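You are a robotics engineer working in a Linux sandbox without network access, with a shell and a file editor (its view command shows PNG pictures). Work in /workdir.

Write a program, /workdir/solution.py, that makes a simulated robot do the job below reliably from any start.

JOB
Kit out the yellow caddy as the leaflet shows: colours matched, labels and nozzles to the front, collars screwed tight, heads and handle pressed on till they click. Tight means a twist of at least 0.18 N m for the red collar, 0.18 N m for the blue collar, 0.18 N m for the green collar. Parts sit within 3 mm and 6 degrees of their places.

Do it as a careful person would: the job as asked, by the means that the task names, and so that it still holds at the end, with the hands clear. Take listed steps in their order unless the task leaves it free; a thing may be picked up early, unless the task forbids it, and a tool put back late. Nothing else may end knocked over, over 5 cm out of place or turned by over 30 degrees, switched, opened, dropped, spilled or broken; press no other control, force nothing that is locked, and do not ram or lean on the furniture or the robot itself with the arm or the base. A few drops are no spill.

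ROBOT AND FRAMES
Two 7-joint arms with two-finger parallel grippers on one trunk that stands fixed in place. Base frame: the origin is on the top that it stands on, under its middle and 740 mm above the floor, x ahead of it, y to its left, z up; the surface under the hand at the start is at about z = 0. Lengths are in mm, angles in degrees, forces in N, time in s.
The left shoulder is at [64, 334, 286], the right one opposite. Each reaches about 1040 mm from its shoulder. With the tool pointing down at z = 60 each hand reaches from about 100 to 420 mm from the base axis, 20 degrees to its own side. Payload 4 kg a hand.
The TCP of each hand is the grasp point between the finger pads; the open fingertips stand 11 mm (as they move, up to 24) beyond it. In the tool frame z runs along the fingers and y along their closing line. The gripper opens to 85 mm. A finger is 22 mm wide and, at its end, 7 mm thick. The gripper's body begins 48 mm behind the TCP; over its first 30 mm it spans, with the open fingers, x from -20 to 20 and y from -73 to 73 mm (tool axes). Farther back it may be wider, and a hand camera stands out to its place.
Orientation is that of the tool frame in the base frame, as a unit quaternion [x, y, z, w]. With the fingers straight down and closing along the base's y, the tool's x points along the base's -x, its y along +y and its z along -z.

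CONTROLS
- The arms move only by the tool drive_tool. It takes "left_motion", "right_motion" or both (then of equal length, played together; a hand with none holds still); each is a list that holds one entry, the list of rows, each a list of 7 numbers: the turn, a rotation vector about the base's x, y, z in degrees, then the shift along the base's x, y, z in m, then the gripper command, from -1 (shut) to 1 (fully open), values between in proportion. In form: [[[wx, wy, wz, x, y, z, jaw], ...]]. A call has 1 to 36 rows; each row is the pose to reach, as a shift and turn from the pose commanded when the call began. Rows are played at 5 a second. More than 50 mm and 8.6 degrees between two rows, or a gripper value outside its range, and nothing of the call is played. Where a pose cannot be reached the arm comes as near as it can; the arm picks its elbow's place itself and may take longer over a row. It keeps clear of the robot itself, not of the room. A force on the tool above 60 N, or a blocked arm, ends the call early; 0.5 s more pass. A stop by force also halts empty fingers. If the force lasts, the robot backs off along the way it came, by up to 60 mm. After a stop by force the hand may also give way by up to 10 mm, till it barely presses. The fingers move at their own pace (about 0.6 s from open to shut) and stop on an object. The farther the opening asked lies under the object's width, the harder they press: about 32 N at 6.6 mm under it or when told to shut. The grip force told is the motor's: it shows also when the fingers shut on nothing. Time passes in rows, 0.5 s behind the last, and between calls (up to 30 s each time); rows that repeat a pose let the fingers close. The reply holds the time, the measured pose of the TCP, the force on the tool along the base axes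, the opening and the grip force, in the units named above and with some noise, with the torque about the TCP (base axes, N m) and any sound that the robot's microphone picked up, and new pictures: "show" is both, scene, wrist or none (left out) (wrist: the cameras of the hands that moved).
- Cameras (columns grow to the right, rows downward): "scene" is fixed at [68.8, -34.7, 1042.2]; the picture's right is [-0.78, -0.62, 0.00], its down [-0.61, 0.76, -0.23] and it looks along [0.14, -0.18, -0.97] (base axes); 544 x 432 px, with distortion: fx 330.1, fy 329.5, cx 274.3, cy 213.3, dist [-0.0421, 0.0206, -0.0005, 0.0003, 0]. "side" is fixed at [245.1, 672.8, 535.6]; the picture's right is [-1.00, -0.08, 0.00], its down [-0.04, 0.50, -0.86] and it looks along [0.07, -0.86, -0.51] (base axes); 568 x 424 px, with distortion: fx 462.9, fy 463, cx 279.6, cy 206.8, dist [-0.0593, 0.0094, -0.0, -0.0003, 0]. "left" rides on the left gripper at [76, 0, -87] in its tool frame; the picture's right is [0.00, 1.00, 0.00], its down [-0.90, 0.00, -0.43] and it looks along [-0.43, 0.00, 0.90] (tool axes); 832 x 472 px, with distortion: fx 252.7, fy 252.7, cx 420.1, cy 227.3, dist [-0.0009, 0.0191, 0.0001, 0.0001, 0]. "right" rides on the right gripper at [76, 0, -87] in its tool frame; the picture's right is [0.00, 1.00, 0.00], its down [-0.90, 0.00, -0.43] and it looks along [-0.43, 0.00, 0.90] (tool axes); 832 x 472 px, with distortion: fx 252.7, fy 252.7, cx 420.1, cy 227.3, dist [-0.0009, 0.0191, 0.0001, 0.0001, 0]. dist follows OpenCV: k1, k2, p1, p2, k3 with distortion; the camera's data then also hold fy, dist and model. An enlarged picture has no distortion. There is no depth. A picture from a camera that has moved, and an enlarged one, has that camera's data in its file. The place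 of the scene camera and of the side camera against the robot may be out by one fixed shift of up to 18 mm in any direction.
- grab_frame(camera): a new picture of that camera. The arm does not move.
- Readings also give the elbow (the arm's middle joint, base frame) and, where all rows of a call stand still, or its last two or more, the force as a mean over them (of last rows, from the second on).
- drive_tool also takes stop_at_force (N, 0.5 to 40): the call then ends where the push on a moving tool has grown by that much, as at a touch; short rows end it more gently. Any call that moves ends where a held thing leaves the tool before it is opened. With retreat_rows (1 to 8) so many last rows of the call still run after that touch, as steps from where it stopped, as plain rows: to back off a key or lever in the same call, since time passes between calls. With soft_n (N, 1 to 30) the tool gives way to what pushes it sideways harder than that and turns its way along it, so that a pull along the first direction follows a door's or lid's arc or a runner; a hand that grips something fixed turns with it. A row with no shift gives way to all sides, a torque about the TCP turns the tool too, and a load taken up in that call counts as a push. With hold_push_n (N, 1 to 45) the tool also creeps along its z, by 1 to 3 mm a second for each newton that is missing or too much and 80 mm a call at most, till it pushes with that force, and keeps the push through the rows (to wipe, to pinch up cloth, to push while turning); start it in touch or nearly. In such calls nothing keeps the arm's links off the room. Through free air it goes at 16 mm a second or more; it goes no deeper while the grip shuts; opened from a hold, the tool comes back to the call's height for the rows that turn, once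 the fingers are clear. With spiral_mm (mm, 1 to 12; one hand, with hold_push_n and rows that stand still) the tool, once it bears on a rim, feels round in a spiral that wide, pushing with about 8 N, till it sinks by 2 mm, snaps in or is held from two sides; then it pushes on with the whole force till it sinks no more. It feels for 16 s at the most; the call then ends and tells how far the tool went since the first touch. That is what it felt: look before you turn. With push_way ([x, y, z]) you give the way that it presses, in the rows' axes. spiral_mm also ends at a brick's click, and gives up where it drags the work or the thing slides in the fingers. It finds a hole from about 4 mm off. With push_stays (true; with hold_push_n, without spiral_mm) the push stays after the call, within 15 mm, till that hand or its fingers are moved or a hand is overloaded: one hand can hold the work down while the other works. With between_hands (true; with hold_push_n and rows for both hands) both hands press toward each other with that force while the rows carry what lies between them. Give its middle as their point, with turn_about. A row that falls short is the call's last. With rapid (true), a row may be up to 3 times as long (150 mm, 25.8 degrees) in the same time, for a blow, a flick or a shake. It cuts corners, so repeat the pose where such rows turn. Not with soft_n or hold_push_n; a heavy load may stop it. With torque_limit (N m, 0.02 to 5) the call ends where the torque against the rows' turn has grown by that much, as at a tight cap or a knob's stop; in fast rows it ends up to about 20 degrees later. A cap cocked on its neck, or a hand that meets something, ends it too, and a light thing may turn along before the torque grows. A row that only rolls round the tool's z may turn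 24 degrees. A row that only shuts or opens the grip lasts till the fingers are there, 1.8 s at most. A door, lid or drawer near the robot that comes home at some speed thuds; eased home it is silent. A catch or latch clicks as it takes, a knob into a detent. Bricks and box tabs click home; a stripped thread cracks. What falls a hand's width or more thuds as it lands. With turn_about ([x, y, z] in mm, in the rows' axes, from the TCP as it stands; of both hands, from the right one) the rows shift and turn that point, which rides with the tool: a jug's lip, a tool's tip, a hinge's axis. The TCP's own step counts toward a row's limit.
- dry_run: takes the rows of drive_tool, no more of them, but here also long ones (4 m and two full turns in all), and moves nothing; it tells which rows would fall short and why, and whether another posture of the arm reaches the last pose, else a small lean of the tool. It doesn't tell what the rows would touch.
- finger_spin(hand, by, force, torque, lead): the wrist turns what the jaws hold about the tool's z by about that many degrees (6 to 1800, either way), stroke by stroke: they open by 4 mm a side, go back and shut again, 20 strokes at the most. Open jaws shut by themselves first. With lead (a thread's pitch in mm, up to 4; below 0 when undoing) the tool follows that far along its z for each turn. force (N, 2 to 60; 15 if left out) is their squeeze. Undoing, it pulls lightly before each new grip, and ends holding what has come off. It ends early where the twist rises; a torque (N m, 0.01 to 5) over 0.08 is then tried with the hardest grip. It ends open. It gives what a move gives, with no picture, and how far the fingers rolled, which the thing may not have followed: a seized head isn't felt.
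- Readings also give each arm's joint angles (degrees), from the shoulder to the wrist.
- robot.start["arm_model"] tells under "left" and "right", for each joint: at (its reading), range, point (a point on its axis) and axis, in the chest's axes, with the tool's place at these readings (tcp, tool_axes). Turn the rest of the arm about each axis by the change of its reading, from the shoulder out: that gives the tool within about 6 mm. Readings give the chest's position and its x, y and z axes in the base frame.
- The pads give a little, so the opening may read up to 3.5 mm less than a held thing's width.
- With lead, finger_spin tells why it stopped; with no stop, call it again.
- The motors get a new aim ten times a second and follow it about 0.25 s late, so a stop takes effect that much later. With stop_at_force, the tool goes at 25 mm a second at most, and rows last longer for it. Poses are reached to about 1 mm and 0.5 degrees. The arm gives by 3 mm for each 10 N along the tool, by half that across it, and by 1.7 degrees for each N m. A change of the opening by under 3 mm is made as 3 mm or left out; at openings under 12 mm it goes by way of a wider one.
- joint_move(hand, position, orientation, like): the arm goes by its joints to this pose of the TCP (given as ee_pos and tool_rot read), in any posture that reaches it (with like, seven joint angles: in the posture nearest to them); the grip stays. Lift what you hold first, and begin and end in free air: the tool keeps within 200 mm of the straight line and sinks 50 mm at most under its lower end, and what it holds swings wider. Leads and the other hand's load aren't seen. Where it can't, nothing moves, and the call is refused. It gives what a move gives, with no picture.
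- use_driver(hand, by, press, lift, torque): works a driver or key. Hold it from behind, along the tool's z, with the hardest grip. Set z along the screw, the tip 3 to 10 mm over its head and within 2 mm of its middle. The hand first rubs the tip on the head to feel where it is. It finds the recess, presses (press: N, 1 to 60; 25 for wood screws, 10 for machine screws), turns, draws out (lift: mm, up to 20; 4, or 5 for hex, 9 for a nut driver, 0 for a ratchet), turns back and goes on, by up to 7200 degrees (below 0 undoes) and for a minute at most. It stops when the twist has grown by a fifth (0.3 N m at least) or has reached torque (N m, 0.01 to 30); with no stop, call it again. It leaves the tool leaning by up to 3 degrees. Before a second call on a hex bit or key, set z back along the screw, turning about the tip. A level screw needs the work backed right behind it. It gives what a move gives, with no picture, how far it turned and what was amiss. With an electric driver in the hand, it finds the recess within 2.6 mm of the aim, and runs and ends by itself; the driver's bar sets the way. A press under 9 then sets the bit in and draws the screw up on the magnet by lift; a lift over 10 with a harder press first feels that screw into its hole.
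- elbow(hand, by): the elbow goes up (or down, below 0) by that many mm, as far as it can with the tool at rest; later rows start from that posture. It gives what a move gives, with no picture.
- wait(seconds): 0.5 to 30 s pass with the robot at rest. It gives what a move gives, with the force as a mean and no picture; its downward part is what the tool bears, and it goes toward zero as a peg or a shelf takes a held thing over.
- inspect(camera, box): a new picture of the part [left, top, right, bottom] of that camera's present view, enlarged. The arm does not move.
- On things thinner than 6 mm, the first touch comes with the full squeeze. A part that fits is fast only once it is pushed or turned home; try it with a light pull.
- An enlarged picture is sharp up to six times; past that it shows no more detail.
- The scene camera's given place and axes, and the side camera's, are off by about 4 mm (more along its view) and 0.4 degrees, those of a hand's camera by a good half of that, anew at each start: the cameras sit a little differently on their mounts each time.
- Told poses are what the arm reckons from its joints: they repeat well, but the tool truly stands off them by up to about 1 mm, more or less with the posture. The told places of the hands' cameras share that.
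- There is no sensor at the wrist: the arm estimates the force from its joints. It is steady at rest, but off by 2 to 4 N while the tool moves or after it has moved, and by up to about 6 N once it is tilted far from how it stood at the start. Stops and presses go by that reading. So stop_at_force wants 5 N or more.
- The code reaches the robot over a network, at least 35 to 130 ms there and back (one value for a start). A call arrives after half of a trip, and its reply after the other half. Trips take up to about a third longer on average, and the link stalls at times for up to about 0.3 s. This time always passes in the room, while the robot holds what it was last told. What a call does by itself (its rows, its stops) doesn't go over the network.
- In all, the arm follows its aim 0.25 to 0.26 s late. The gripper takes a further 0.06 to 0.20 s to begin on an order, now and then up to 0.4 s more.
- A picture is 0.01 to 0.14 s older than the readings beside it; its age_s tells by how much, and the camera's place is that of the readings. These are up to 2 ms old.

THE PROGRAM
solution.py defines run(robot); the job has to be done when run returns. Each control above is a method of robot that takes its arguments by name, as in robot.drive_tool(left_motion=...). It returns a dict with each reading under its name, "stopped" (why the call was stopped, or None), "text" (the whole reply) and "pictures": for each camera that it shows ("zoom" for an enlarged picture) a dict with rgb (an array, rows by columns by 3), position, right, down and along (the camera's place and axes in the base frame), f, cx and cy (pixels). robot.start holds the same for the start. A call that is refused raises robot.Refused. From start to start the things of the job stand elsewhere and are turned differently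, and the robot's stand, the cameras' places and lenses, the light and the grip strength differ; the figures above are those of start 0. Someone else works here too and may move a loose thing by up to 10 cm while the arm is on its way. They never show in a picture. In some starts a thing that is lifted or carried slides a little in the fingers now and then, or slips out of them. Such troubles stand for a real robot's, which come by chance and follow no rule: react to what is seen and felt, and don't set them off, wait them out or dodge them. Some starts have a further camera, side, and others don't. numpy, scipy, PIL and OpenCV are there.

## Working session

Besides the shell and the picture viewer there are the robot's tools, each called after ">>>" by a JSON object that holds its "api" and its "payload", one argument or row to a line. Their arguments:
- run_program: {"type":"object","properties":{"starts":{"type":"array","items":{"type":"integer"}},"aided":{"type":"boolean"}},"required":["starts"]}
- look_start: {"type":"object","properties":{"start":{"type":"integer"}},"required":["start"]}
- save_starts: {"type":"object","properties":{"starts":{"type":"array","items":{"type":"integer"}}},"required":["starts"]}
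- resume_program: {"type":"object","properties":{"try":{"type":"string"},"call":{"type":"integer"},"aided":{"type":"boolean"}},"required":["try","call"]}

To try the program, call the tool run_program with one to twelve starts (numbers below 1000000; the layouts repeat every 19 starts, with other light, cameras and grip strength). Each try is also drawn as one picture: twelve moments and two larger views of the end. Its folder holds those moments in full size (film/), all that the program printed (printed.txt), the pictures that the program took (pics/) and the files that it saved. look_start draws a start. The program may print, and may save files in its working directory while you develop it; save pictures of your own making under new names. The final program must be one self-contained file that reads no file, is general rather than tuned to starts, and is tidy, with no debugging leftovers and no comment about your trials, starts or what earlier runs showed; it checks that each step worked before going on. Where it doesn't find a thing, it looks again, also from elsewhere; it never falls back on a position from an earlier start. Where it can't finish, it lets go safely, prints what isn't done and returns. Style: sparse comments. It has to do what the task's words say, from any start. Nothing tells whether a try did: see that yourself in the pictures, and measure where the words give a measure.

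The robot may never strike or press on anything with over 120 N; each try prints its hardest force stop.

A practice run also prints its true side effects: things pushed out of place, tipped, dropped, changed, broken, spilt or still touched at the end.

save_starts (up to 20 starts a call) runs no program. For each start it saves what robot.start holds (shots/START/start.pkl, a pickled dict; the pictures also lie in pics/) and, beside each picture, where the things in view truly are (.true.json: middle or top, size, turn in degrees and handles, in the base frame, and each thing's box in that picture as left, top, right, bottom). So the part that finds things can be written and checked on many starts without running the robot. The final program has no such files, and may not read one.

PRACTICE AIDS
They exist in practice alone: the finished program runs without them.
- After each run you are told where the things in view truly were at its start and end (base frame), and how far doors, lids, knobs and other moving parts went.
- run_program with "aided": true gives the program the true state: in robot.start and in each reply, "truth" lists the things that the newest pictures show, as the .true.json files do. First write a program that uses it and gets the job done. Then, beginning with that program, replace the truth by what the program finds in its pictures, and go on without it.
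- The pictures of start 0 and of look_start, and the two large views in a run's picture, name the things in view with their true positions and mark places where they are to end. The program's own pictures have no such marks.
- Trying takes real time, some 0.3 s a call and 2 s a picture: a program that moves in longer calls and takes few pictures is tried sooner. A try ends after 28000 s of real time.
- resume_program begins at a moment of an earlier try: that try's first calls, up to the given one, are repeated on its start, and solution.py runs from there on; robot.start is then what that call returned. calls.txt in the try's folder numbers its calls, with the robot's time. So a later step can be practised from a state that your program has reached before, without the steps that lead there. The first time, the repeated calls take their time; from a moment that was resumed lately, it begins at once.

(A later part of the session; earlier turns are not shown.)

```bash
cd /workdir; cat src/45_plan.py
```

```text
# ---------------------------------------------------------------- planning

HOVER, SKY = 70.0, 320.0
PARKED_ARM = [(0, 0, -45, 480, 62, 68, 62), (300, 0, 370, 900, 330, 75, 20)]
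SIGHT = np.linspace(20 * EZ, LENS[:3, 3] - HOVER * EZ, 20)[4:]


def tightness(clearance, margin):
    return 30 * ramp(clearance, margin, 0) ** 2 + (clearance < 1) * (NEVER - 100 * np.minimum(clearance, 1))


@functools.cache
def grasps(kind):
    """The ways to take a part: tool poses in its frame, its widths there, the openings to come with, costs."""
    found = []
    for point, axis, width, depths, cost in kind.grips:
        square = np.eye(4)
        down = -EZ if abs(axis[2]) < 0.5 else EX
        square[:3, :3] = np.c_[np.cross(axis, down), axis, down]
        for rank, depth in enumerate(depths):
            poses = np.array([shift(*point) @ turn(axis, tilt) @ square @ turn(EZ, side) @ shift(z=depth - fingertip(width))
                              for tilt in np.arange(0, 360, 7.5) for side in (0, 180)[:1 if kind.round else 2]])
            # From straight above, the handle's bar hides its foot.
            blind = 25 * (kind is HANDLE) * ramp(np.linalg.norm((poses @ LENS)[:, :2, 3], axis=1), 95, 76)
            for spare, extra in ((16, 0), (8, 25)):
                opening = min(width + spare, WIDEST)
                balls = np.vstack([gripper_balls(width)[24:], *(gripper_balls(opening) - [0, 0, z, 0] for z in (0, 12, 25, 40))])
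                clearance = (distances(apply_each(poses, balls[:, :3]), kind.solids) - balls[:, 3]).min(1)
                costs = cost + extra + 12 * rank + blind + tightness(clearance, 3.5)
                found += [(poses[k], width, opening, costs[k]) for k in np.nonzero(clearance >= 1)[0]]
    return tuple(map(np.array, zip(*found)))


def fastens(kind, local):
    """Whether a part can be screwed or pressed home in these grasps."""
    most_tilt, most_off = {COLLAR: (3, 1.8), HEAD: (25, 99), HANDLE: (25, 99)}.get(kind, (180, np.inf))
    return (lean(-local[..., :3, 2]) <= most_tilt) & (np.linalg.norm(local[..., :2, 3], axis=-1) <= most_off)


def likenesses(kind, pose):
    """The poses that put a part in the same place, as far as the job is concerned."""
    if kind.round and lean(pose[:3, 2]) > 2:
        pose = pose @ turn(EZ, heading(pose[2]) + 90)
    count = 1 if kind is BOTTLE else kind.turns
    return np.array([pose @ turn(EZ, 360 * k / count) for k in range(count)])


def leeway(kind):
    """How a part may lie off its seat when it is let go, with costs: a loose fit slides in by itself."""
    loose = [(shift(z=rise + 20) @ turn(EX, tilt) @ shift(z=-20), 60 + 2 * rise) for rise in (3, 12) for tilt in (-3.5, 3.5)]
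    return [(np.eye(4), 0), *(loose if kind is PUMICE else ())]


def cheapest_path(costs, jumps):
    """One column for each row of costs, where going from one column to the next costs as in jumps."""
    totals = list(itertools.accumulate(costs, lambda total, row: row + (total + jumps).min(1)))
    path = [totals.pop().argmin()]
    while totals:
        path.insert(0, (totals.pop() + jumps[path[0]]).argmin())


class Bench:
    """Finds room for the hands among the known things."""

    def __init__(self, hands, things):
        self.hands, self.things, self.caddy = hands, things, things[0]
        self.ground = np.array([hand.linkage.shoulder[:2] + corner for hand in hands for corner in ((-150, -70), (-150, 70))])
        self.sides = np.array([hand.pose[1, 3] + side for hand in hands for side in (-75, 75)])
        self.fence = np.array([[0.0, 0.0, 0.0]])
        self.trunk = [(0, 0, 0, 135, 68, 68, 68), (-25, 0, 0, 900, 60, 50, 40),
                      *((*hand.linkage.shoulder[:2], 0, 335, 48, 48, 48) for hand in hands)]

    def others(self, *things):
        return [thing for thing in self.things if thing.pose is not None and thing not in things]

    def widen(self):
        """The ground among the job's things is known to be free; what lies beyond is kept at a distance."""
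        self.ground = np.vstack([self.ground, *(thing.hull[:, :2] for thing in self.others())])
        self.fence = ConvexHull(self.ground).equations

    def beyond(self, points):
        return np.max([a * points[..., 0] + b * points[..., 1] + c for a, b, c in self.fence.tolist()], axis=0)

    def odds(self, thing, pose):
        """How likely a part is to be at a pose: on known ground, held up on all sides and stuck in nothing."""
        if not (thing.kind.grips and self.fence.any()) or self.caddy.pose is None:
            return 1.0
        guess, others = thing.moved(pose), self.others(thing)
        odds = 0.8 ** sum(np.linalg.norm(guess.middle - place) < 25 for place in thing.mirages)
        homes = np.array([*self.holders(thing), self.caddy.pose @ thing.seat])
        if not tilted(guess, 8) and (np.abs(homes - pose)[:, :3, 3] < [15, 15, 22]).all(1).any():
            return odds
        hull = guess.hull
        gaps = np.array([hull[:, 2], *(other.distances(hull, bool(other.kind.grips)) for other in others)])
        spread = (hull - hull.mean(0))[gaps.min(0) < 9] @ unit(ring(1, 1, 1, 0, 3)).T
        held_up = spread.max(0, initial=-np.inf).min() > -20 and (thing.kind.stands or tilted(guess, 8))
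        odds *= (1 - 0.15 * ramp(gaps.min(), 3, 7)) * (1 - 0.3 * ramp(self.beyond(guess.middle), 10, 90))
        # The caddy's pockets are hollow.
        gaps[1, hull[:, 2] > FLOOR] = 0
        return odds * (1 if held_up and gaps.min() > -6.5 else 0.6)

    def crowding(self, poses, balls, margin, skip=()):
        """The cost of these balls' nearness to the table, the things and the unknown, at each pose."""
        points, radii = apply_each(poses, balls[:, :3]).astype(np.float32), balls[:, 3].astype(np.float32)
        (x, y, z), reach = np.moveaxis(points, -1, 0).copy(), radii + margin
        cost = tightness((z - radii).min(1), margin)
        for thing in self.others(*skip):
            corners = apply(thing.pose, thing.kind.mesh.corners).astype(np.float32)
            (left, front, _), (right, back, top) = corners.min(0), corners.max(0)
            near = (z < top + reach) & (x > left - reach) & (x < right + reach) & (y > front - reach) & (y < back + reach)
            if near.any():
                away = np.full_like(z, np.inf)
                away[near] = thing.distances(points[near], tilted(thing, 10))
                cost += tightness((away - radii).min(1), margin)
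        beyond = self.beyond(points)
        sunk = (np.minimum(1.6 * beyond, 270) + 1.6 * radii - z) * (beyond > 0)
        return cost + (np.maximum(sunk.max(1), 0) / 8) ** 2

    def awkwardness(self, hand, poses, wariness=15):
        """The cost of the arm's strain and of its nearness to the trunk, the parked arm and the bench's ends."""
        other, joints = self.hands[hand is self.hands[0]], hand.linkage.joints(poses)
        parts = (np.eye(4), self.trunk), (shift(*other.linkage.shoulder) @ turn(EY, -22), PARKED_ARM)
        balls, elbows = gripper_balls(WIDEST)[24:], hand.linkage.elbows(joints)[:, None]
        points = apply_each(poses, balls[:, :3])
        points = np.hstack([points, elbows + np.array([[0], [0.33], [0.67]]) * (points[:, -1:] - elbows)])
        radii = np.r_[balls[:, 3], 65, 42, 42]
        cost = hand.linkage.strain(joints) + 10 * ramp(np.abs(poses[:, 1, 3] - hand.linkage.shoulder[1]), 450, 700)
        for pose, solids in parts:
            cost += tightness((distances(apply(inverse(pose), points), solids) - radii).min(1), 30)
        for snag in hand.snags:
            cost += 400 * ramp(np.linalg.norm((poses - snag) * [80, 80, 300, 1], axis=(1, 2)), 160, 30)
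        sides = np.r_[self.sides, self.ground[:, 1], hand.home[1, 3] + [-60, 60]]
        low, high = (-130, sides.min()), (max(self.ground[:, 0].max(), 420) + 150, sides.max())
        beyond = np.maximum(low - points[..., :2], points[..., :2] - high).max(-1) + radii
        # An upper arm that stands upright or leans back may stray to any side.
        stray = 12 * (8 - joints[:, 1]) - np.abs([low[1], high[1]] - hand.linkage.shoulder[1]).min()
        cost += wariness * ramp(joints[:, 1], 10, 0) + (np.maximum(stray, 0) / 6) ** 2
        return cost + (np.maximum(beyond.max(1) - 10, 0) / 2) ** 2

    def tool_costs(self, hand, thing, pose, local, openings):
        """The costs and the tool poses of some grasps of a thing, for each likeness of its pose."""
        tools = likenesses(thing.kind, pose)[:, None] @ local
        tilt = lean(-tools[..., :3, 2])
        cost = (tilt / 8) ** 2 + tilt / 3 + 400 * tools[..., 2, 1] ** 2
        cost += NEVER * ((tilt > 80) | (np.abs(tools[..., 2, 1]) > 0.36))
        lift = shift(z=max(190 - apply(pose, thing.kind.hull)[:, 2].min(), 50))
        for above, back in ((np.eye(4), 0), (lift, 0), (np.eye(4), HOVER)):
            live = cost < NEVER
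            if live.any():
                poses = above @ tools[live] @ shift(z=-back)
                cost[live] += self.awkwardness(hand, poses, 1.5) + np.abs(hand.linkage.joints(poses) - hand.joints)[:, 6] / 90
        for opening in np.unique(openings):
            balls = np.vstack([gripper_balls(opening), gripper_balls(opening - 8)[:24], gripper_balls(opening) - [0, 0, 30, 0],
                               gripper_balls(WIDEST) - [0, 0, HOVER, 0]])
            live = (cost < NEVER) & (openings == opening)
            if live.any():
                cost[live] += self.crowding(tools[live], balls, 7, [thing]) + 60 * self.screened(thing, tools[live], 7)
        return cost, tools

    def grasp_costs(self, hand, thing, pose, skew=0):
        local, _, openings, _ = grasps(thing.kind)
        cost, tools = self.tool_costs(hand, thing, pose, local @ shift(z=10) @ turn(EX, skew) @ shift(z=-10), openings)
        best = cost.argmin(0), np.arange(len(local))
        return cost[best], tools[best]

    def screened(self, thing, tools, margin=0):
        """Whether something stands between a grasp and the camera that hovers over it."""
        return self.crowding(tools, np.c_[SIGHT, np.full(len(SIGHT), margin)], 1, [thing]) >= NEVER

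    def picks(self, hand, thing):
        """The cost and the tool pose of each grasp of a thing where it lies; a little askew if it is cramped."""
        cost, tools = self.grasp_costs(hand, thing, thing.pose)
        for skew in (-6, 6, -11, 11) if cost.min() > 200 else ():
            other, skewed = self.grasp_costs(hand, thing, thing.pose, skew=skew)
            other += 150 + 10 * abs(skew)
            cost, tools = np.minimum(cost, other), np.where((other < cost)[:, None, None], skewed, tools)
        for user, tool in thing.tried:
            unlike = np.abs(tools - tool)[:, :3].max(1)
            cost += (user is hand) * (unlike[:, 3] < 40) * (30 + 60 * (unlike[:, :3].max(1) < 0.15))
        return cost, tools

    def puts(self, hand, thing, goal):
        return np.min([self.grasp_costs(hand, thing, goal @ off)[0] + extra for off, extra in leeway(thing.kind)], axis=0)

    def landing(self, hand, goal):
        """The cost of putting what the hand holds at goal, and the pose against goal that suits best."""
        options = []
        for off, extra in leeway(hand.held.kind):
            cost, tools = self.tool_costs(hand, hand.held, goal @ off, inverse(hand.hold)[None], np.minimum([hand.width + 8], WIDEST))
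            options.append((cost.min() + extra, inverse(goal) @ tools[cost.argmin(), 0] @ hand.hold))
        return min(options, key=lambda option: option[0])

    def carriage(self, thing, goal, hand, number, tool):
        """The cost of the way to goal with a thing in one of its grasps."""
        trial = copy.copy(self)
        trial.hands = [copy.copy(each) for each in self.hands]
        hand, (local, width, _, _) = trial.hands[self.hands.index(hand)], (column[number] for column in grasps(thing.kind))
        hand.held, hand.hold, hand.width, hand.pose = thing, inverse(local), width, shift(z=MOUTH[thing.kind] + 20) @ tool
        hand.joints = hand.linkage.joints(hand.pose[None])[0]
        return trial.route(hand, shift(z=MOUTH[thing.kind] + 33) @ goal @ trial.landing(hand, goal)[1] @ local)[0]

    def transfer(self, thing, goal, direct):
        """The best hand, grasp and tool pose to bring a thing to goal, or to a stop from which it can get there."""
        local, _, _, base = grasps(thing.kind)
        picks = {hand: self.picks(hand, thing) for hand in self.hands}
        unfit = ~fastens(thing.kind, local) * (200 if thing.aboard else 15)
        ends = {hand: self.puts(hand, thing, goal) + unfit for hand in self.hands}

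        def best(puts, extra, stop):
            costs = {hand: base + picks[hand][0] + puts[hand] + extra + 8 * hand.parked for hand in self.hands}
            return [(cost.min(), hand, cost.argmin(), picks[hand][1][cost.argmin()], stop) for hand, cost in costs.items()]

        def carried(plans):
            return [(cost + self.carriage(thing, goal if stop is None else stop, *grasp), *grasp, stop)
                    for cost, *grasp, stop in sorted(plans, key=lambda plan: plan[0])[:4] if cost < NEVER]

        plans = carried(best(ends, 0 if direct else NEVER, None))
        if all(plan[0] > 500 for plan in plans):
            stops = list(self.stops(thing))
            costs = np.array([[self.grasp_costs(hand, thing, stop)[0] for hand in self.hands] for stop in stops])
            onward = np.array(list(ends.values()))
            used = np.array([sum(max(gap(stop, earlier)) < 25 for earlier in (thing.pose, *thing.stops)) for stop in stops])
            for _ in range(3):
                remainders = 200 * used + np.minimum(80 + (base + costs + onward).min((1, 2)), NEVER / 2)
                onward = np.minimum(onward, (costs + remainders[:, None, None]).min(0))
            plans += carried([plan for stop, cost, remainder in zip(stops, costs, remainders)
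                              for plan in best(dict(zip(self.hands, cost)), remainder, stop)])
        cost, *plan = min(plans, key=lambda plan: plan[0], default=[NEVER])
        if cost >= NEVER:
            raise Trouble(f"there is no room to take the {thing.name}")
        return plan

    def holders(self, thing):
        others = self.others(thing)
        poses = [rack.pose @ shift(*place, RACK_TOP) @ thing.kind.rests[0]
                 for rack in others if rack.kind is RACK for place in HOLDERS.get(thing.kind, ())]
        return [pose for pose in poses if all(gap(pose, other.pose)[0] > 15 for other in others)]

    def spots(self, thing, count=5):
        """The freest places on the table."""
        spots = np.array([(x, y, 0.0) for x in range(140, 460, 20) for y in range(-500, 501, 20)])
        room = 25 - self.beyond(spots)
        for other in self.others(thing):
            room = np.minimum(room, other.distances(spots) - 30 * (other.kind is CADDY))
        for base in (np.zeros(3), *(hand.linkage.shoulder for hand in self.hands)):
            room = np.minimum(room, np.linalg.norm((spots - base)[:, :2], axis=1) - 110)
        for _ in range(count):
            spot = spots[room.argmax()]
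            room[np.linalg.norm(spots - spot, axis=1) < 100] = -np.inf
            yield spot

    def stops(self, thing):
        """Poses in which a thing could be set down, on the tray or on the table."""
        yield from self.holders(thing)
        for spot, rest in itertools.product(self.spots(thing), thing.kind.rests[not thing.kind.stands:]):
            for yaw in range(0, 360, 360 if thing.kind.round and abs(rest[2, 2]) > 0.99 else 30):
                pose = upright(*spot, yaw) @ shift(*-apply(rest, thing.kind.mesh.middle)[:2]) @ rest
                if all(other.distances(thing.moved(pose).hull).min() > 12 for other in self.others(thing)):
                    yield pose

    def route(self, hand, goal):
        """The cost and the poses of the best way across from above the hand to above goal."""
        start, balls, part = hand.pose, gripper_balls(hand.width), np.linspace(0, 1, 25)
        if hand.held:
            hull = apply(hand.hold, hand.held.kind.hull)
            balls = np.vstack([balls, np.c_[hull, np.full(len(hull), 3)]])
        (tip, yaw), (last_tip, last_yaw) = tipping(start), tipping(goal)
        centre = hand.linkage.shoulder[:2] @ [1, 1j]
        a, b = (pose[:2, 3] @ [1, 1j] - centre for pose in (start, goal))
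        straight = a + part * (b - a)
        tracks = centre + np.array([straight, straight + 0.3 * abs(b - a) * np.sin(np.pi * part), a * (b / a) ** part])
        rises = np.array([shift(z=z) for z in range(-80, 300, 20)])
        jumps = ((rises[:, None, 2, 3] - rises[:, 2, 3]) / 20) ** 4
        detours, routes = np.maximum(rises[:, 2, 3] / 50, -rises[:, 2, 3] / 4), [(np.inf, None)]
        if self.awkwardness(hand, goal[None])[0] > NEVER + 500:
            return routes[0]
        for twist, track in itertools.product(wrap(last_yaw - yaw) + np.array([0, -360, 360]), tracks):
            poses = np.array([shift(at.real, at.imag, z) @ turn(tip + t * (last_tip - tip)) @ pointing_down(0, 0, 0, yaw + t * twist)
                              for t, at, z in zip(part, track, np.linspace(start[2, 3], goal[2, 3], len(part)))])
            rolls = np.unwrap(np.r_[hand.joints[6], hand.linkage.joints(poses)[:, 6]], period=360)
            if np.abs(rolls).max() <= max(178, abs(rolls[1]) + 2):
                grid = (rises @ poses[:, None]).reshape(-1, 4, 4)
                lowest = (apply_each(grid, balls[:, :3])[..., 2] - balls[:, 3]).min(1)
                costs = (self.awkwardness(hand, grid) + 3 * self.crowding(grid, balls, 40, [hand.held])
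                         + min(abs(b - a) / 20, 8) * ramp(lowest, 180, 0))
                chosen = cheapest_path(costs.reshape(len(part), -1) + detours, jumps) + len(rises) * np.arange(len(part))
                # A tight spot at either end has to be put up with.
                tight = costs[chosen] >= NEVER
                ends = np.logical_and.accumulate(tight) | np.logical_and.accumulate(tight[::-1])[::-1]
                cost = np.linalg.norm(costs[chosen][~ends], 4) + 150 * ends.sum() ** 2
                routes.append((cost + abs(twist) / 20 + np.abs(np.diff(track)).sum() / 100, grid[chosen]))
        return min(routes, key=lambda route: route[0])

    def vantage(self, hand, hover):
        """A pose on the way to hover from which the hand sees more."""
        poses = np.array([raised(hover, 280), hover @ shift(z=-130), raised(hover, 200), hover])
        cost = self.awkwardness(hand, poses) + self.crowding(poses, gripper_balls(WIDEST), 15)
        return poses[np.argmin(cost + [lean(-hover[:3, 2]), 35, 60, 150])]

    def viewpoint(self, point, bearing):
        """A hand and a pose from which it sees a point from about that side."""
        tries = list(itertools.product(((200, SKY, 0), (140, SKY - 70, 15), (140, SKY, 20)),
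                                       (0, -25, 25, -50, 50, -90, 90), (0, -70, 70, -100, 100), (0, -15, 15)))
        poses = np.array([upright(*point[:2], 0, bearing + aside) @ pointing_down(away, 0, height, yaw, tilt) @ shift(-LENS[0, 3])
                          for (away, height, _), aside, yaw, tilt in tries])
        cost = np.array([extra + (aside / 8) ** 2 + abs(tilt) for (_, _, extra), aside, _, tilt in tries])
        sights = np.linspace((poses @ LENS)[:, :3, 3], point, 14)[:-2]
        cost += self.crowding(poses, gripper_balls(WIDEST), 40) + 200 * ramp(distances(sights, self.trunk).min(0), 40, 15)
        costs = np.array([cost + self.awkwardness(hand, poses) + NEVER * bool(hand.held)
                          + np.abs(hand.linkage.joints(poses) - hand.joints)[:, 6] / 15
                          + np.linalg.norm(poses[:, :3, 3] - hand.pose[:3, 3], axis=1) / 40 for hand in self.hands])
        which, best = np.unravel_index(costs.argmin(), costs.shape)
        if costs[which, best] > 400:
            raise Trouble("no hand can look there")
        return self.hands[which], poses[best]
```

```bash
cd /workdir; cat build.sh dev/log.py dev/drop.py dev/st.py; cat tools/lg.sh
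```

```text
#!/bin/sh
# build.sh [dev]
cd /workdir; cat src/*.py > solution.py
[ -n "$1" ] && cat dev/log.py >> solution.py
[ -n "$2" ] && cat $2 >> solution.py
python3 -c "exec(open('solution.py').read())" && wc -l solution.py


# ---- development only
import pickle, time, traceback, builtins
np.set_printoptions(precision=1, suppress=True, linewidth=200)
class Tap:
    def __init__(s, robot, save=True):
        s.r, s.start, s.Refused, s.truth, s.clock, s.n = robot, robot.start, robot.Refused, [], 0, 0
        s.f = open('replies.pkl', 'wb') if save else None
        s.k = 0; s.put('start', {}, robot.start)
    def put(s, name, kw, r):
        if s.f:
            if isinstance(r, dict):
                r = {**r, 'pictures': {k: {**p, 'rgb': cv2.imencode('.png', np.ascontiguousarray(p['rgb']))[1]} for k, p in r['pictures'].items()}}
            if s.f.tell() > 36e6: s.k += 1; s.f = open('replies%d.pkl' % s.k, 'wb')
            pickle.dump((name, kw, r), s.f); s.f.flush()
    def __getattr__(s, name):
        def f(**kw):
            s.n += 1
            if s.n == CAP[0]: raise RuntimeError('CAP')
            try: r = getattr(s.r, name)(**kw)
            except s.Refused as e:
                s.put(name, kw, str(e)); LOG('REFUSED', name, str(e)[:300]); raise
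            s.put(name, kw, r); s.truth = r.get('truth') or s.truth; s.clock = r.get('clock', s.clock)
            opts = {k: v for k, v in kw.items() if k in ('stop_at_force', 'hold_push_n', 'spiral_mm', 'by', 'torque_limit')}
            if name == 'elbow': LOG('elbow', kw, r[kw['hand'] + '_joint angles'][2], r['stopped'])
            elif opts or 'out of reach' in r['text'] or 'leant' in r['text'] or r['stopped'] or 'heard' in r['text']:
                h = kw.get('hand') or ('left' if 'left_motion' in kw else 'right')
                extra = [l[:260].replace('the force on the tool changed by as much as was asked; the commanded pose now lies on the row\'s line, as far along as the tool got', 'FORCE')
                         for l in r['text'].split('\n') if not l.startswith(("left_", "right_", "chest", "clock", "hardest", "stops so")) and "joints allow" not in l]
                LOG('.', name, opts, h, r.get(h + '_ee_pos'), 'F', r.get(h + '_force'), 'w', r.get(h + '_width'), extra)
            return r
        return f
CAP = [1300]; LOGF = None; TAP = None; DEPTH = [0]
def LOG(*a):
    builtins.print('%4d %5.0f' % (TAP.n, TAP.clock), ' ' * DEPTH[0], *a, file=LOGF, flush=True)
def print(*a):
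    LOG('!!', *a); builtins.print('%d:' % TAP.n, *(str(x)[:150] for x in a))
WORD = {CADDY: 'cleaning caddy', BOTTLE: 'sprayer bottle', TUBE: 'dip tube', COLLAR: ' collar', HEAD: 'trigger head', BRUSH: 'scrubbing', PUMICE: 'pumice', HANDLE: 'caddy handle'}
def ERR(t):
    if t.pose is None: return 'lost'
    c = t.middle
    T = [x for x in TAP.truth if WORD.get(t.kind, '?') in x['name'] and (t.colour not in COLOURS or x['name'].startswith(t.colour))]
    out = 'at %s yaw %.0f lean %.1f' % (c, heading(t.pose[:, 0]), lean(t.pose[:3, 2]))
    if not T: return out
    x = min(T, key=lambda x: np.linalg.norm(c - x['centre']))
    return out + ' ERR %s %.1f (tilt %s)' % (c - x['centre'], wrap(heading(t.pose[:, 0]) - x['yaw'], 360 / (1 if t.kind is BOTTLE else t.kind.turns)) * (not t.kind.round), x['tilt'])
def POSE(p): return '(%.0f %.0f %.0f|%.0f %.0f)' % (*p[:3, 3], heading(p[:, 0]), lean(-p[:3, 2]))
LAST = [0]
_support = support
def support(*a, **k):
    LAST.append(_support(*a, **k)); return LAST[-1]
JOB = []; STATES = [None]
_init, _enlarge = Job.__init__, Hand.enlarge
def _i(s, r): JOB[:] = [s]; _init(s, r)
def _e(s, *a): v = _enlarge(s, *a); v.n = TAP.n; return v
Job.__init__, Hand.enlarge = _i, _e
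def CODE(a):
    return [CODE(x) for x in a] if isinstance(a, (list, tuple)) else {'T': a.name} if isinstance(a, Thing) else {'H': a.side} if isinstance(a, Hand) else {'V': a.n} if isinstance(a, View) else a
def STATE(name, a):
    j = JOB[0]
    pickle.dump(dict(n=TAP.n, name=name, args=CODE(a), ground=j.bench.ground[ConvexHull(j.bench.ground).vertices] if len(j.bench.ground) > 4 else j.bench.ground, origin=getattr(j, 'origin', None), first_hold=getattr(j, 'first_hold', None),
        things={t.name: {k: CODE(v) for k, v in vars(t).items() if k not in ('name', 'kind', 'colour', 'seat', 'base')} for t in j.bench.things},
        hands={h.side: {k: CODE(v) for k, v in vars(h).items() if k not in ('robot', 'linkage', 'picture')} for h in j.hands}), STATES[0]); STATES[0].flush()
def trace(cls, name, say):
    old = getattr(cls, name)
    def new(self, *a, **k):
        n = len(LAST); t0 = time.process_time(); h = a[0].hold if name == 'check_hold' else None
        if name == 'route' and self is not JOB[0].bench: return old(self, *a, **k)
        STATE(name, a); DEPTH[0] += 1
        try: r = old(self, *a, **k)
        finally: DEPTH[0] -= 1
        dt = time.process_time() - t0
        LOG(name, say(self, r, *a), *(['sup %.2f' % max(LAST[n:])] if LAST[n:] and name not in ('take', 'install', 'survey') else []),
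            *([difference(np.eye(4), shift(z=-10) @ a[0].hold @ inverse(h) @ shift(z=10))] if h is not None else []), *(['cpu %.0f' % dt] if dt > 3 else []))
        return r
    setattr(cls, name, new)
for n in ('spot', 'confirm', 'inspect'): trace(Job, n, lambda s, r, t, *a: f'{t.name} {r} {ERR(t)}')
trace(Job, 'check_hold', lambda s, r, h, *a: f'{h.held.name} {ERR(h.held)}')
trace(Job, 'glance', lambda s, r, *a: r)
trace(Job, 'survey', lambda s, r: ' '.join(str(difference(np.eye(4), h.mount).round(2).tolist()) for h in s.hands) + str([t.label_votes.round(1).tolist() for t in s.of(BOTTLE)]))
trace(Job, 'take', lambda s, r, t, *a: f'{t.name} w {r[0].width} q {r[0].joints}' if r[0] else 'in order')
trace(Job, 'install', lambda s, r, t: f'======== {t.name} done={t.done}')
trace(Bench, 'transfer', lambda s, r, t, *a: f'{t.name} {r[0].side} {POSE(r[2])} w {grasps(t.kind)[1][r[1]]}/{grasps(t.kind)[2][r[1]]} c {grasps(t.kind)[3][r[1]]:.0f}' + (' stop ' + POSE(r[3]) if r[3] is not None else ''))
trace(Bench, 'route', lambda s, r, h, g: f'{h.side} {POSE(g)} cost {r[0]:.0f} z {r[1][[0,-1],2,3] if r[1] is not None else 0} q3 {h.joints[2]:.0f}')
trace(Hand, 'swing', lambda s, r, g: f'{s.side} {POSE(g)}')
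_run = run
def run(robot, save=True, out='log.txt'):
    global LOGF, TAP
    STATES[0] = open(out.replace('.txt', '.pkl'), 'wb'); LOGF = open(out, 'w'); TAP = Tap(robot, save)
    try: _run(TAP)
    except Exception:
        LOG(traceback.format_exc()); print('CRASH', traceback.format_exc()[-140:])
    LOG('end cpu', time.process_time())


# ---- deliberate drops
import os
RNG = np.random.default_rng(int(os.getcwd().split('start')[-1]) if 'start' in os.getcwd() else os.getpid()); DROPPED = set(); ARMED = [None]
CAP[0] = 3200
CHANCE = {BOTTLE: .34, TUBE: .34, COLLAR: .34, HEAD: .34, BRUSH: .6, PUMICE: .6, HANDLE: .7}
_glide, _play, _step = Job.glide, Hand.play, Job.step
def glide(s, hand, goal):
    t = hand.held
    if t and t not in DROPPED:
        DROPPED.add(t)
        if RNG.random() < CHANCE[t.kind]:
            ARMED[0] = (hand.pose, RNG.uniform(0.02, 0.95) * np.linalg.norm((goal - hand.pose)[:2, 3]))
    try: return _glide(s, hand, goal)
    finally: ARMED[0] = None
def play(s, poses, start=None, **o):
    if ARMED[0] and s.held:
        far = [k for k, p in enumerate(poses) if np.linalg.norm((p - ARMED[0][0])[:2, 3]) > ARMED[0][1]]
        if far:
            ARMED[0] = None; k = far[0]; t = s.held; s.held = None
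            rows = [[*d[3:].tolist(), *(d[:3] / 1000).tolist(), -1.0 if i < k else float(min(2 * (s.width + 8) / WIDEST - 1, 1))]
                    for i, p in enumerate(poses[:k + 3]) for d in [difference(s.pose if start is None else start, p)]]
            s.read(s.robot.drive_tool(**{f"{s.side}_motion": [rows]})); s.grip(0); t.lose(s.pose[:3, 3])
            raise Trouble(f"DROP {t.name} at {POSE(s.pose)}")
    return _play(s, poses, start, **o)
FAILED = set()
def step(s, things):
    for t in things:
        if t.base in FAILED: FAILED.add(t)
    _step(s, [t for t in things if t not in FAILED])
    for t in things:
        if not t.done and t not in FAILED: FAILED.add(t); print('FAILED', t.name)
        t.done = True
    return not FAILED
Job.glide, Hand.play, Job.step = glide, play, step
# states(run,name,lo,hi) -> yields (job, args, n) rebuilt from the run's log.pkl
exec(open('/workdir/dev/sv.py').read())
def POSE(p): return '(%.0f %.0f %.0f|%.0f %.0f)' % (*p[:3, 3], heading(p[:, 0]), lean(-p[:3, 2]))
def allp(path):
    f=open(path,'rb')
    while True:
        try: yield pickle.load(f)
        except EOFError: return
def vnums(a): return sum(map(vnums,a),[]) if isinstance(a,list) else [a['V']] if isinstance(a,dict) and 'V' in a else []
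def states(run,name,lo=0,hi=None,what=''):
    hi=(lo or 9999) if hi is None else hi
    S=[s for s in allp(f'/workdir/runs/{run}/log.pkl') if s['name']==name and lo<=s['n']<=hi and what in str(s['args'][:1])+str([h['held'] for h in s['hands'].values()])]
    class R: pass
    r=R(); r.start=next(allp(f'/workdir/runs/{run}/replies.pkl'))[2]
    for p in r.start['pictures'].values(): p['rgb']=cv2.imdecode(p['rgb'],1)
    need=sorted(set(vnums([s['args'] for s in S]))); it=iviews(run,need) if need else iter(()); V={}
    for s in S:
        while any(n not in V for n in vnums(s['args'])): v=next(it); V[v.n]=v
        for n in [n for n in V if n<min(vnums(s['args']) or [0])-25]: del V[n]
        job=Job(r); T={t.name:t for t in job.bench.things}; H={h.side:h for h in job.hands}
        def D(a): return [D(x) for x in a] if isinstance(a,list) else (T[a['T']] if 'T' in a else H[a['H']] if 'H' in a else V.get(a['V'])) if isinstance(a,dict) else a
        for d,o in ((s['things'],T),(s['hands'],H)):
            for k in d: vars(o[k]).update({a:D(b) for a,b in d[k].items()})
        job.bench.ground=s['ground']; job.origin=s['origin']; job.T=T; job.first_hold=s.get('first_hold',next((h.hold for h in job.hands if h.held),None))
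        if len(s['ground'])>4: job.bench.fence=ConvexHull(s['ground']).equations
        yield job,D(s['args']),s['n']
def err(t,v):
    W={CADDY:'cleaning caddy',BOTTLE:'sprayer bottle',TUBE:'dip tube',COLLAR:' collar',HEAD:'trigger head',BRUSH:'scrubbing',PUMICE:'pumice',HANDLE:'caddy handle'}
    c=t.middle
    X=[x for x in v.truth if W[t.kind] in x['name'] and (t.colour not in COLOURS or x['name'].startswith(t.colour))]
    if not X: return None,None
    x=min(X,key=lambda x:np.linalg.norm(c-x['centre'])); return c-x['centre'],x
#!/bin/sh
# lg.sh run from to [grep -v pattern]
grep -v -E "${4:-route|glance False|confirm caddy True|swing}" /workdir/runs/$1/log.txt | sed 's/  */ /g; s/stopped in row//; s/drive_tool//; s/\[ /[/g; s/(tilt 0) //; s/stop_at_force/feel/' | awk -v a=$2 -v b=$3 '$1>=a && $1<=b' | sed "s,^ *,," | cut -d" " -f1,3- | cut -c1-200
```

```bash
cd /workdir; tools/lg.sh 029_start94 1310 1460 | head -70
```

```text
1312 .  {'feel': 7} right [162.7, 179.7, 25.2] F [1.2, -1.2, -0.1] w 55.2 [' 4 (right hand): FORCE']
1314 install ======== pumice block done=False cpu 17
1314 transfer pumice block right (176 180 23|180 52) w 55/71 c 24
1317 elbow {'hand': 'right', 'by': 81.89392886896572} -18.5 None
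1319 elbow {'hand': 'right', 'by': 103.50460865511053} -10.0 None
1322 confirm pumice block True at [138.6 180.9 8.8] yaw -91 lean 91.9 ERR [-2.4 0.9 -4.2] -1.2 (tilt 90) sup 0.72
1322 confirm pumice block True at [138.6 180.9 8.8] yaw -91 lean 91.9 ERR [-2.4 0.9 -4.2] -1.3 (tilt 90) sup 0.72
1325 .  {'feel': 12} right [177.7, 179.6, 20.4] F [2.9, -2.8, 7.7] w 71.5 []
1328 take pumice block w 55.7 q [47.2 71.7 -13.2 64.6 -32. 79.7 141.2]
1330 !! Setback: the right hand fell short
1341 check_hold pumice block at [440.5 -60.2 98.8] yaw 180 lean 0.6 ERR [0.5 -3.2 -1.2] -0.1 (tilt 4) sup 0.75 [0.1 0.3 0.3 -0.1 -0.5 0.3]
1344 .  {'feel': 7} right [439.3, -46.2, 75.8] F [-4.0, -1.5, 0.5] w 55.2 [' 10 (right hand): FORCE']
1351 spot caddy True at [283.4 -27.1 27.5] yaw -88 lean 0.1 ERR [0.4 -0.1 -1.5] 0.4 sup 0.62
1351 glance True sup 0.62
1356 spot pumice block True at [439.1 -59.5 37.5] yaw 177 lean 0.0 ERR [0.1 0.5 -0.5] -1.9 sup 0.64 cpu 4
1365 elbow {'hand': 'right', 'by': 22.2497454801302} -17.2 None
1367 spot pumice block True at [439.3 -59.5 37.5] yaw -1 lean 0.0 ERR [0.3 0.5 -0.5] 0.1 sup 0.66 cpu 5
1367 transfer pumice block right (439 -59 62|89 7) w 55/71 c 0
1369 elbow {'hand': 'right', 'by': 28.19171415676327} -17.3 None
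1373 confirm pumice block True at [438.9 -60.6 37.5] yaw 2 lean 0.0 ERR [-0.1 -0.6 -0.5] 3.4 sup 0.64
1376 .  {'feel': 12} right [439.3, -60.2, 63.1] F [1.3, -0.5, 0.7] w 70.7 []
1377 take pumice block w 56.0 q [34.8 41.7 -6.9 96.1 14.1 48.1 42.5]
1384 check_hold pumice block at [329.2 -116.6 110.3] yaw 90 lean 0.5 ERR [-0.8 0.4 -0.7] 0.1 sup 0.77 [0.2 0.1 0.2 -0.1 0.3 2.5]
1388 .  {'feel': 7} right [329.1, -116.6, 74.9] F [0.5, -2.5, -1.1] w 55.7 [' 10 (right hand): FORCE']
1393 inspect pumice block True at [329.1 -116.3 49.2] yaw 94 lean 0.4 ERR [0.1 0.7 -0.8] 0.6 sup 0.74
1393 install ======== pumice block done=True
1393 transfer handle right (403 -319 239|-87 7) w 20/36 c 10
1399 confirm handle True at [403. -318.9 125.2] yaw -88 lean 0.0 ERR [0. 0.1 0.2] -0.6 sup 0.67
1401 .  {'feel': 12} right [403.3, -319.8, 238.6] F [0.7, -0.8, -0.8] w 35.5 []
1402 take handle w 20.0 q [17.9 10.1 27.3 110.4 -13.6 62.8 -72. ]
1410 .  {} right [306.5, -30.2, 499.7] F [-0.3, -0.3, -0.4] w 28.5 ['heard: thud']
1411 !! Setback: DROP handle at (307 -30 499|-87 7)
1422 spot handle True at [403.9 -324. 125.2] yaw -89 lean 0.0 ERR [102.9 -230. 8.2] -15.9 (tilt 32) sup 0.58 cpu 13
1430 spot handle False at [403.9 -324. 125.2] yaw -89 lean 0.0 ERR [102.9 -230. 8.2] -15.9 (tilt 32) sup 0.42
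1449 elbow {'hand': 'left', 'by': 73.85431168109643} -14.9 None
1453 spot handle False at [403.9 -324. 125.2] yaw -89 lean 0.0 ERR [102.9 -230. 8.2] -15.9 (tilt 32) sup 0.30
```

```bash
cd /workdir; cat src/35_find.py
```

```text
# ---------------------------------------------------------------- finding things

SLIDING = np.array([8, 8, 0.01, 0.01, 0.01, 12])
FREE = np.array([8, 8, 5, 12, 12, 12])
FAINT, SURE, CLEAR = 0.35, 0.42, 0.62


def probe(thing, view, screens, reach):
    mesh = thing.kind.mesh
    if not view.framed(thing.hull).any():
        return None
    points, ways = mesh.edges(apply(inverse(thing.pose), view.eye), np.sqrt(mesh.radius) / 3.5)
    points = apply(thing.pose, points)
    seen = view.shows(points, screens)
    return Probes(view, points[seen], ways[seen] @ thing.pose[:3, :3].T, reach) if seen.sum() > 12 else None


def probe_pads(view, reach):
    points, ways = Mesh(*finger_pads(view.width)).edges(apply(inverse(view.tool), view.eye), 1.0)
    points = apply(view.tool, points)
    return Probes(view, points, ways @ view.tool[:3, :3].T, reach) if view.framed(points).all() else None


def solve(rows, sofar, width):
    """The step, in standard deviations, that lays the probed edges on the pictures' edges."""
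    step = np.zeros(len(sofar))
    for _ in range(6):
        matrix, pull = np.eye(len(step)), -(sofar + step)
        for probes, jacobian in rows:
            miss, weight = probes.pull(jacobian @ step, width)
            weight = weight / (4 * (0.25 + (0.3 * probes.scale) ** 2))
            matrix = matrix + jacobian.T @ (jacobian * weight[:, None])
            pull = pull + jacobian.T @ (weight * miss)
        step += np.linalg.solve(matrix, pull)
    return step


def fitted(thing, views, screens, play=SLIDING, frame=None, widths=(4, 2, 1, 0.6)):
    """The thing, moved by about play at most (along and round frame's axes) to match the pictures."""
    frame = shift(*thing.middle) if frame is None else frame
    inside, sofar = inverse(frame) @ thing.pose, np.zeros(6)
    for width in widths:
        found = filter(None, (probe(thing, view, screens, 3 * width) for view in views))
        sofar += solve([(probes, probes.jacobian(frame) * play) for probes in found], sofar, width)
        thing = thing.moved(frame @ nudged(np.eye(4), sofar * play) @ inside)
    if thing.kind.round:
        thing.pose = thing.pose @ turn(EZ, -(sofar * play)[3:] @ inside[:3, 2])
    return thing


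def edge_support(thing, views, screens, ways=np.eye(3)):
    """The share of the thing's edges that show. Each counts by how much it moves when the thing goes those ways."""
    shown, total = 0.0, 3.0 * len(ways)
    for probes in filter(None, (probe(thing, view, screens, 2) for view in views)):
        counts = np.linalg.norm(probes.slope @ ways.T, axis=1) / np.linalg.norm(probes.slope, axis=1)
        shown, total = shown + counts @ probes.pull(0 * counts, 0.85)[1], total + counts.sum()
    return shown / total


def foot_support(handle, view):
    """How well the lower edge of the handle's stem shows, from 0 to 1."""
    points = apply(handle.pose, [(x, y, 0) for x in (-10, 10) for y in range(-5, 6)])
    weights = Probes(view, points, handle.pose[:3, 1], 2).pull(np.zeros(len(points)), 0.85)[1]
    return view.shows(points + 20 * handle.pose[:3, 2], [handle]) @ weights / 11


def tint(thing, views, screens, patch):
    """How much of a patch on a thing is seen in the thing's colour, and how much is seen at all."""
    spots, normals = apply(thing.pose, patch[:, :3]), patch[:, 3:] @ thing.pose[:3, :3].T
    coloured = seen = 0.0
    for view in views:
        facing = np.einsum("ij,ij->i", unit(view.eye - spots), normals) - 0.15
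        keep = facing > 0
        keep[keep] = view.shows(spots[keep], [thing, *screens])
        if keep.any():
            coloured += facing[keep] @ view.at(view.mask(thing.colour), spots[keep]) / 255 / len(spots)
            seen += facing[keep].sum() / len(spots)
    return coloured, seen


def label_vote(pose, view, screens):
    """Above zero where a label's dark title shows on the -y side of a bottle, below zero where that side is blank."""
    title, paper = apply(pose, LABEL_TITLE), apply(pose, LABEL_TITLE - 15 * EZ)
    seen = view.shows(title, screens) & view.shows(paper, screens)
    weight = seen.mean() * ramp(unit(title[0] - view.eye) @ pose[:3, 1], 0.14, 0.3)
    if weight < 0.1:
        return 0.0
    contrast = (view.at(view.tones, paper[seen]).mean(0) - view.at(view.tones, title[seen]).mean(0)).max() / 1000
    return weight * (2 * ramp(contrast, 0.03, 0.15) - 1)


def support(thing, views, screens, known=True, ways=np.eye(3)):
    """How well the pictures bear out that the thing is at its pose, from 0 to 1."""
    coloured, seen = tint(thing, views, screens, thing.kind.tinted)
    stained, bare = tint(thing, views, screens, thing.kind.plain)
    fit = (coloured + 0.003) / (seen + 0.004) - stained / (bare + 0.05)
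    # Shade and reflections spoil the colours of these parts, so they count for little once the part is known.
    least = 0.9 if known and thing.kind in (CADDY, BOTTLE, TUBE, HANDLE) else 0
    colour = max(ramp(fit / thing.kind.purity, 0.15, 0.75), least)
    return colour * edge_support(thing, views, screens, ways) / thing.kind.contrast


class Votes:
    """Level slices over a part of the bench that tell how often each point is seen in a colour."""
    CELL = 4.0

    def __init__(self, views, colour, known, low, high):
        self.low, self.shape = low, tuple(((high - low) / self.CELL).astype(int))
        self.slices, self.warps, self.weights, self.layers, self.toward = {}, {}, {}, [], []
        grid = np.dstack([*(np.indices(self.shape) * self.CELL + low[:, None, None]), np.full(self.shape, 70)])
        for eye, group in itertools.groupby(views, lambda view: tuple(view.eye.round(-1))):
            self.layers.append([(view, self.layer(view, colour, known)) for view in group])
            self.toward.append(unit(np.float32(eye - grid)))

    @staticmethod
    def layer(view, colour, known):
        """Where the colour is seen, and where it could be. Known things are blanked out."""
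        alike, parts = view.clear * np.uint8(255), view.clear * np.uint8(255)
        for thing in known:
            shady = colour not in HUES and thing.colour in HUES and thing.kind.grips
            image = alike if thing.colour == colour or shady else parts
            if (image is alike or thing.kind.grips) and view.framed(thing.hull).any():
                for quad in np.clip(view.project(apply(thing.pose, thing.kind.mesh.quads)), -9000, 9000):
                    cv2.fillConvexPoly(image, quad.astype(np.int32), 0)
        mask = cv2.dilate(view.mask(colour), None)
        return blur(np.minimum(np.dstack([mask, np.maximum(mask, parts)]), cv2.erode(alike, None, iterations=3)[..., None]), 2)

    def warp(self, view, layer, level):
        lens = np.c_[EX * view.f, EY * view.f, [*view.centre, 1]] @ view.pose[:3, :3].T
        plane = np.c_[EY * self.CELL, EX * self.CELL, [*self.low, level * self.CELL] - view.eye]
        return cv2.split(cv2.warpPerspective(layer, lens @ plane, self.shape[::-1], flags=cv2.WARP_INVERSE_MAP))

    def at(self, level, normal):
        if level not in self.warps:
            self.warps[level] = np.array([np.max([self.warp(*pair, level) for pair in group], axis=0) for group in self.layers])
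        if normal not in self.weights:
            self.weights[normal] = np.maximum(np.array(self.toward) @ unit(np.float32(normal)) - 0.15, 0)
        if (level, normal) not in self.slices:
            coloured, seen = np.einsum("vcij,vij->cij", self.warps[level], self.weights[normal])
            self.slices[level, normal] = np.uint8(255 * (coloured + 2) / (seen + 10))
        return self.slices[level, normal]

    def scores(self, pose, patch):
        """For each cell, the mean vote of a patch when its pose is shifted there."""
        cells = np.round(apply(pose, patch[::3, :3]) / self.CELL).astype(int)
        normals = np.round(1.3 * patch[::3, 3:] @ pose[:3, :3].T)
        pad = np.abs(cells[:, :2]).max(initial=1)
        total = np.zeros(np.add(self.shape, 2 * pad), np.uint16)
        shown = normals[:, 2] >= 0
        for (i, j, level), normal in zip(cells[shown], normals[shown]):
            total[pad - i:pad - i + self.shape[0], pad - j:pad - j + self.shape[1]] += self.at(level, tuple(normal))
        return total[pad:-pad, pad:-pad] / np.float32(255 * max(shown.sum(), 1))

    def guesses(self, kind, rest, places):
        """The likeliest poses of a part in one of its rests, at so many places, with their scores."""
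        period = 360 / kind.turns if abs(rest[2, 2]) > 0.999 else 360
        poses = [turn(EZ, yaw) @ rest for yaw in kind.angles if yaw < period]
        poses = [shift(*-apply(pose, kind.tinted[:, :3].mean(0))[:2]) @ pose for pose in poses]
        scores = np.array([self.scores(pose, kind.tinted) - 0.7 * self.scores(pose, kind.plain) for pose in poses])
        best = scores.max(0)
        peaks = np.argwhere((best == ndimage.maximum_filter(best, 9)) & (best > max(0.12 if len(kind.plain) else 0.21, 0.4 * best.max())))
        for i, j in sorted(peaks, key=lambda peak: -best[tuple(peak)])[:places]:
            corner = np.maximum([i - 4, j - 4], 0)
            window = scores[:, corner[0]:i + 5, corner[1]:j + 5]
            by_turn = window.max((1, 2))
            by_turn *= by_turn == ndimage.maximum_filter1d(by_turn, 1 + len(poses) // 8 * 2, mode="wrap")
            for k in np.argsort(-by_turn)[:min(1 + len(poses) // 12, np.count_nonzero(by_turn), 3)]:
                cell = corner + np.unravel_index(window[k].argmax(), window[k].shape)
                yield by_turn[k], shift(*(self.low + cell * self.CELL)) @ poses[k]


def neighbours(thing):
    """Poses round a match, in case it has settled on the wrong edges."""
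    frame = upright(*apply(thing.pose, thing.kind.tinted[:, :3].mean(0)), heading(thing.pose[:, 1]))
    steps = [shift(*10 * turn(EZ, a)[:2, 0]) for a in range(0, 360, 90)] + [turn(EZ, a) for a in (22, -22, 180)]
    return [thing.moved(frame @ step @ inverse(frame) @ thing.pose) for step in steps]


def first(pairs, count):
    return sorted(pairs, key=lambda pair: -pair[0])[:count]


def best_match(thing, guesses, views, screens, odds):
    """Fits each guess as it rests, and the best ones also tilted. Gives the support times the odds, and the thing."""
    def tried(guess, play, widths, count=12):
        shown = [(view.shows(guess.hull).mean() * view.scale(guess.middle), view) for view in views]
        shown = [view for size, view in first(shown, count) if size > 0]
        match = fitted(guess, shown, screens, play, widths=widths)
        return support(match, shown, screens, known=False) * odds(match.pose) * (0.83 if play is FREE else 1), match

    rough = first([tried(thing.moved(pose), SLIDING, (4, 1.5), 5) for pose in guesses], 3)
    if rough and 0.15 < rough[0][0] < CLEAR:
        rough += [tried(near, SLIDING, (4, 1.5), 5) for near in neighbours(rough[0][1])]
    rough = [match for score, match in first(rough, 3) if score > 0.7 * first(rough, 1)[0][0]]
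    fine = [tried(match, SLIDING, (2, 1, 0.6)) for match in rough]
    fine += [tried(match, FREE, (5, 3, 2, 1, 0.6)) for match in rough if thing.kind.grips]
    return first([(0.0, thing), *fine], 1)[0]


def search(thing, views, others, odds, low, high):
    """Matches for a thing in an area: first as it rests on a level, then as it may lean on something."""
    kind = thing.kind
    votes = Votes(views, "slender" if kind is TUBE else thing.colour, others, low, high)
    rounds = [itertools.product(kind.rests, (0, RACK_TOP, RIMS) if kind.grips else (0,))]
    if kind.grips and len(votes.layers) > 1:
        rounds.append(itertools.product(kind.slants, (0, RACK_TOP)))
    for rests in rounds:
        found, guesses = [pair for rest, floor in rests for pair in votes.guesses(kind, shift(z=floor) @ rest, 6)], []
        for _, pose in first([(score * odds(pose), pose) for score, pose in found], 100):
            if all(max(gap(pose, other)) > 13 for other in guesses):
                guesses.append(pose)
        yield best_match(thing, guesses[:24], views, others, odds)


def calibrate(cameras, things):
    """Fits the cameras' mounts and the things' poses together. cameras: lists of one camera's views."""
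    play = np.r_[np.tile(SLIDING, len(things)), np.tile([2, 2, 3, 0.3, 0.3, 0.3], len(cameras))]
    before = [difference(np.eye(4), inverse(views[0].told) @ views[0].pose) for views in cameras]
    sofar = np.r_[np.zeros(6 * len(things)), *before] / play
    poses = [thing.pose for thing in things]
    for width in (5, 3, 2, 1.3, 0.8, 0.5):
        rows = []
        for number, views in enumerate(cameras, len(things)):
            for view in views:
                found = [probe(thing, view, things[:k] + things[k + 1:], 3 * width) for k, thing in enumerate(things)]
                for k, probes in enumerate([*found, probe_pads(view, 3 * width)]):
                    if probes:
                        jacobian = np.zeros((len(probes.points), len(sofar) // 6, 6))
                        jacobian[:, number] = -probes.jacobian(view.pose)
                        if k < len(things):
                            jacobian[:, k] = probes.jacobian(shift(*things[k].pose[:3, 3]))
                        rows.append((probes, jacobian.reshape(-1, len(sofar)) * play))
        sofar += solve(rows, sofar, width)
        steps = (sofar * play).reshape(-1, 6)
        for thing, pose, step in zip(things, poses, steps):
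            thing.pose = nudged(pose, step)
        mounts = [nudged(np.eye(4), step) for step in steps[len(things):]]
        for views, mount in zip(cameras, mounts):
            for view in views:
                view.pose = view.told @ mount
    return mounts
```

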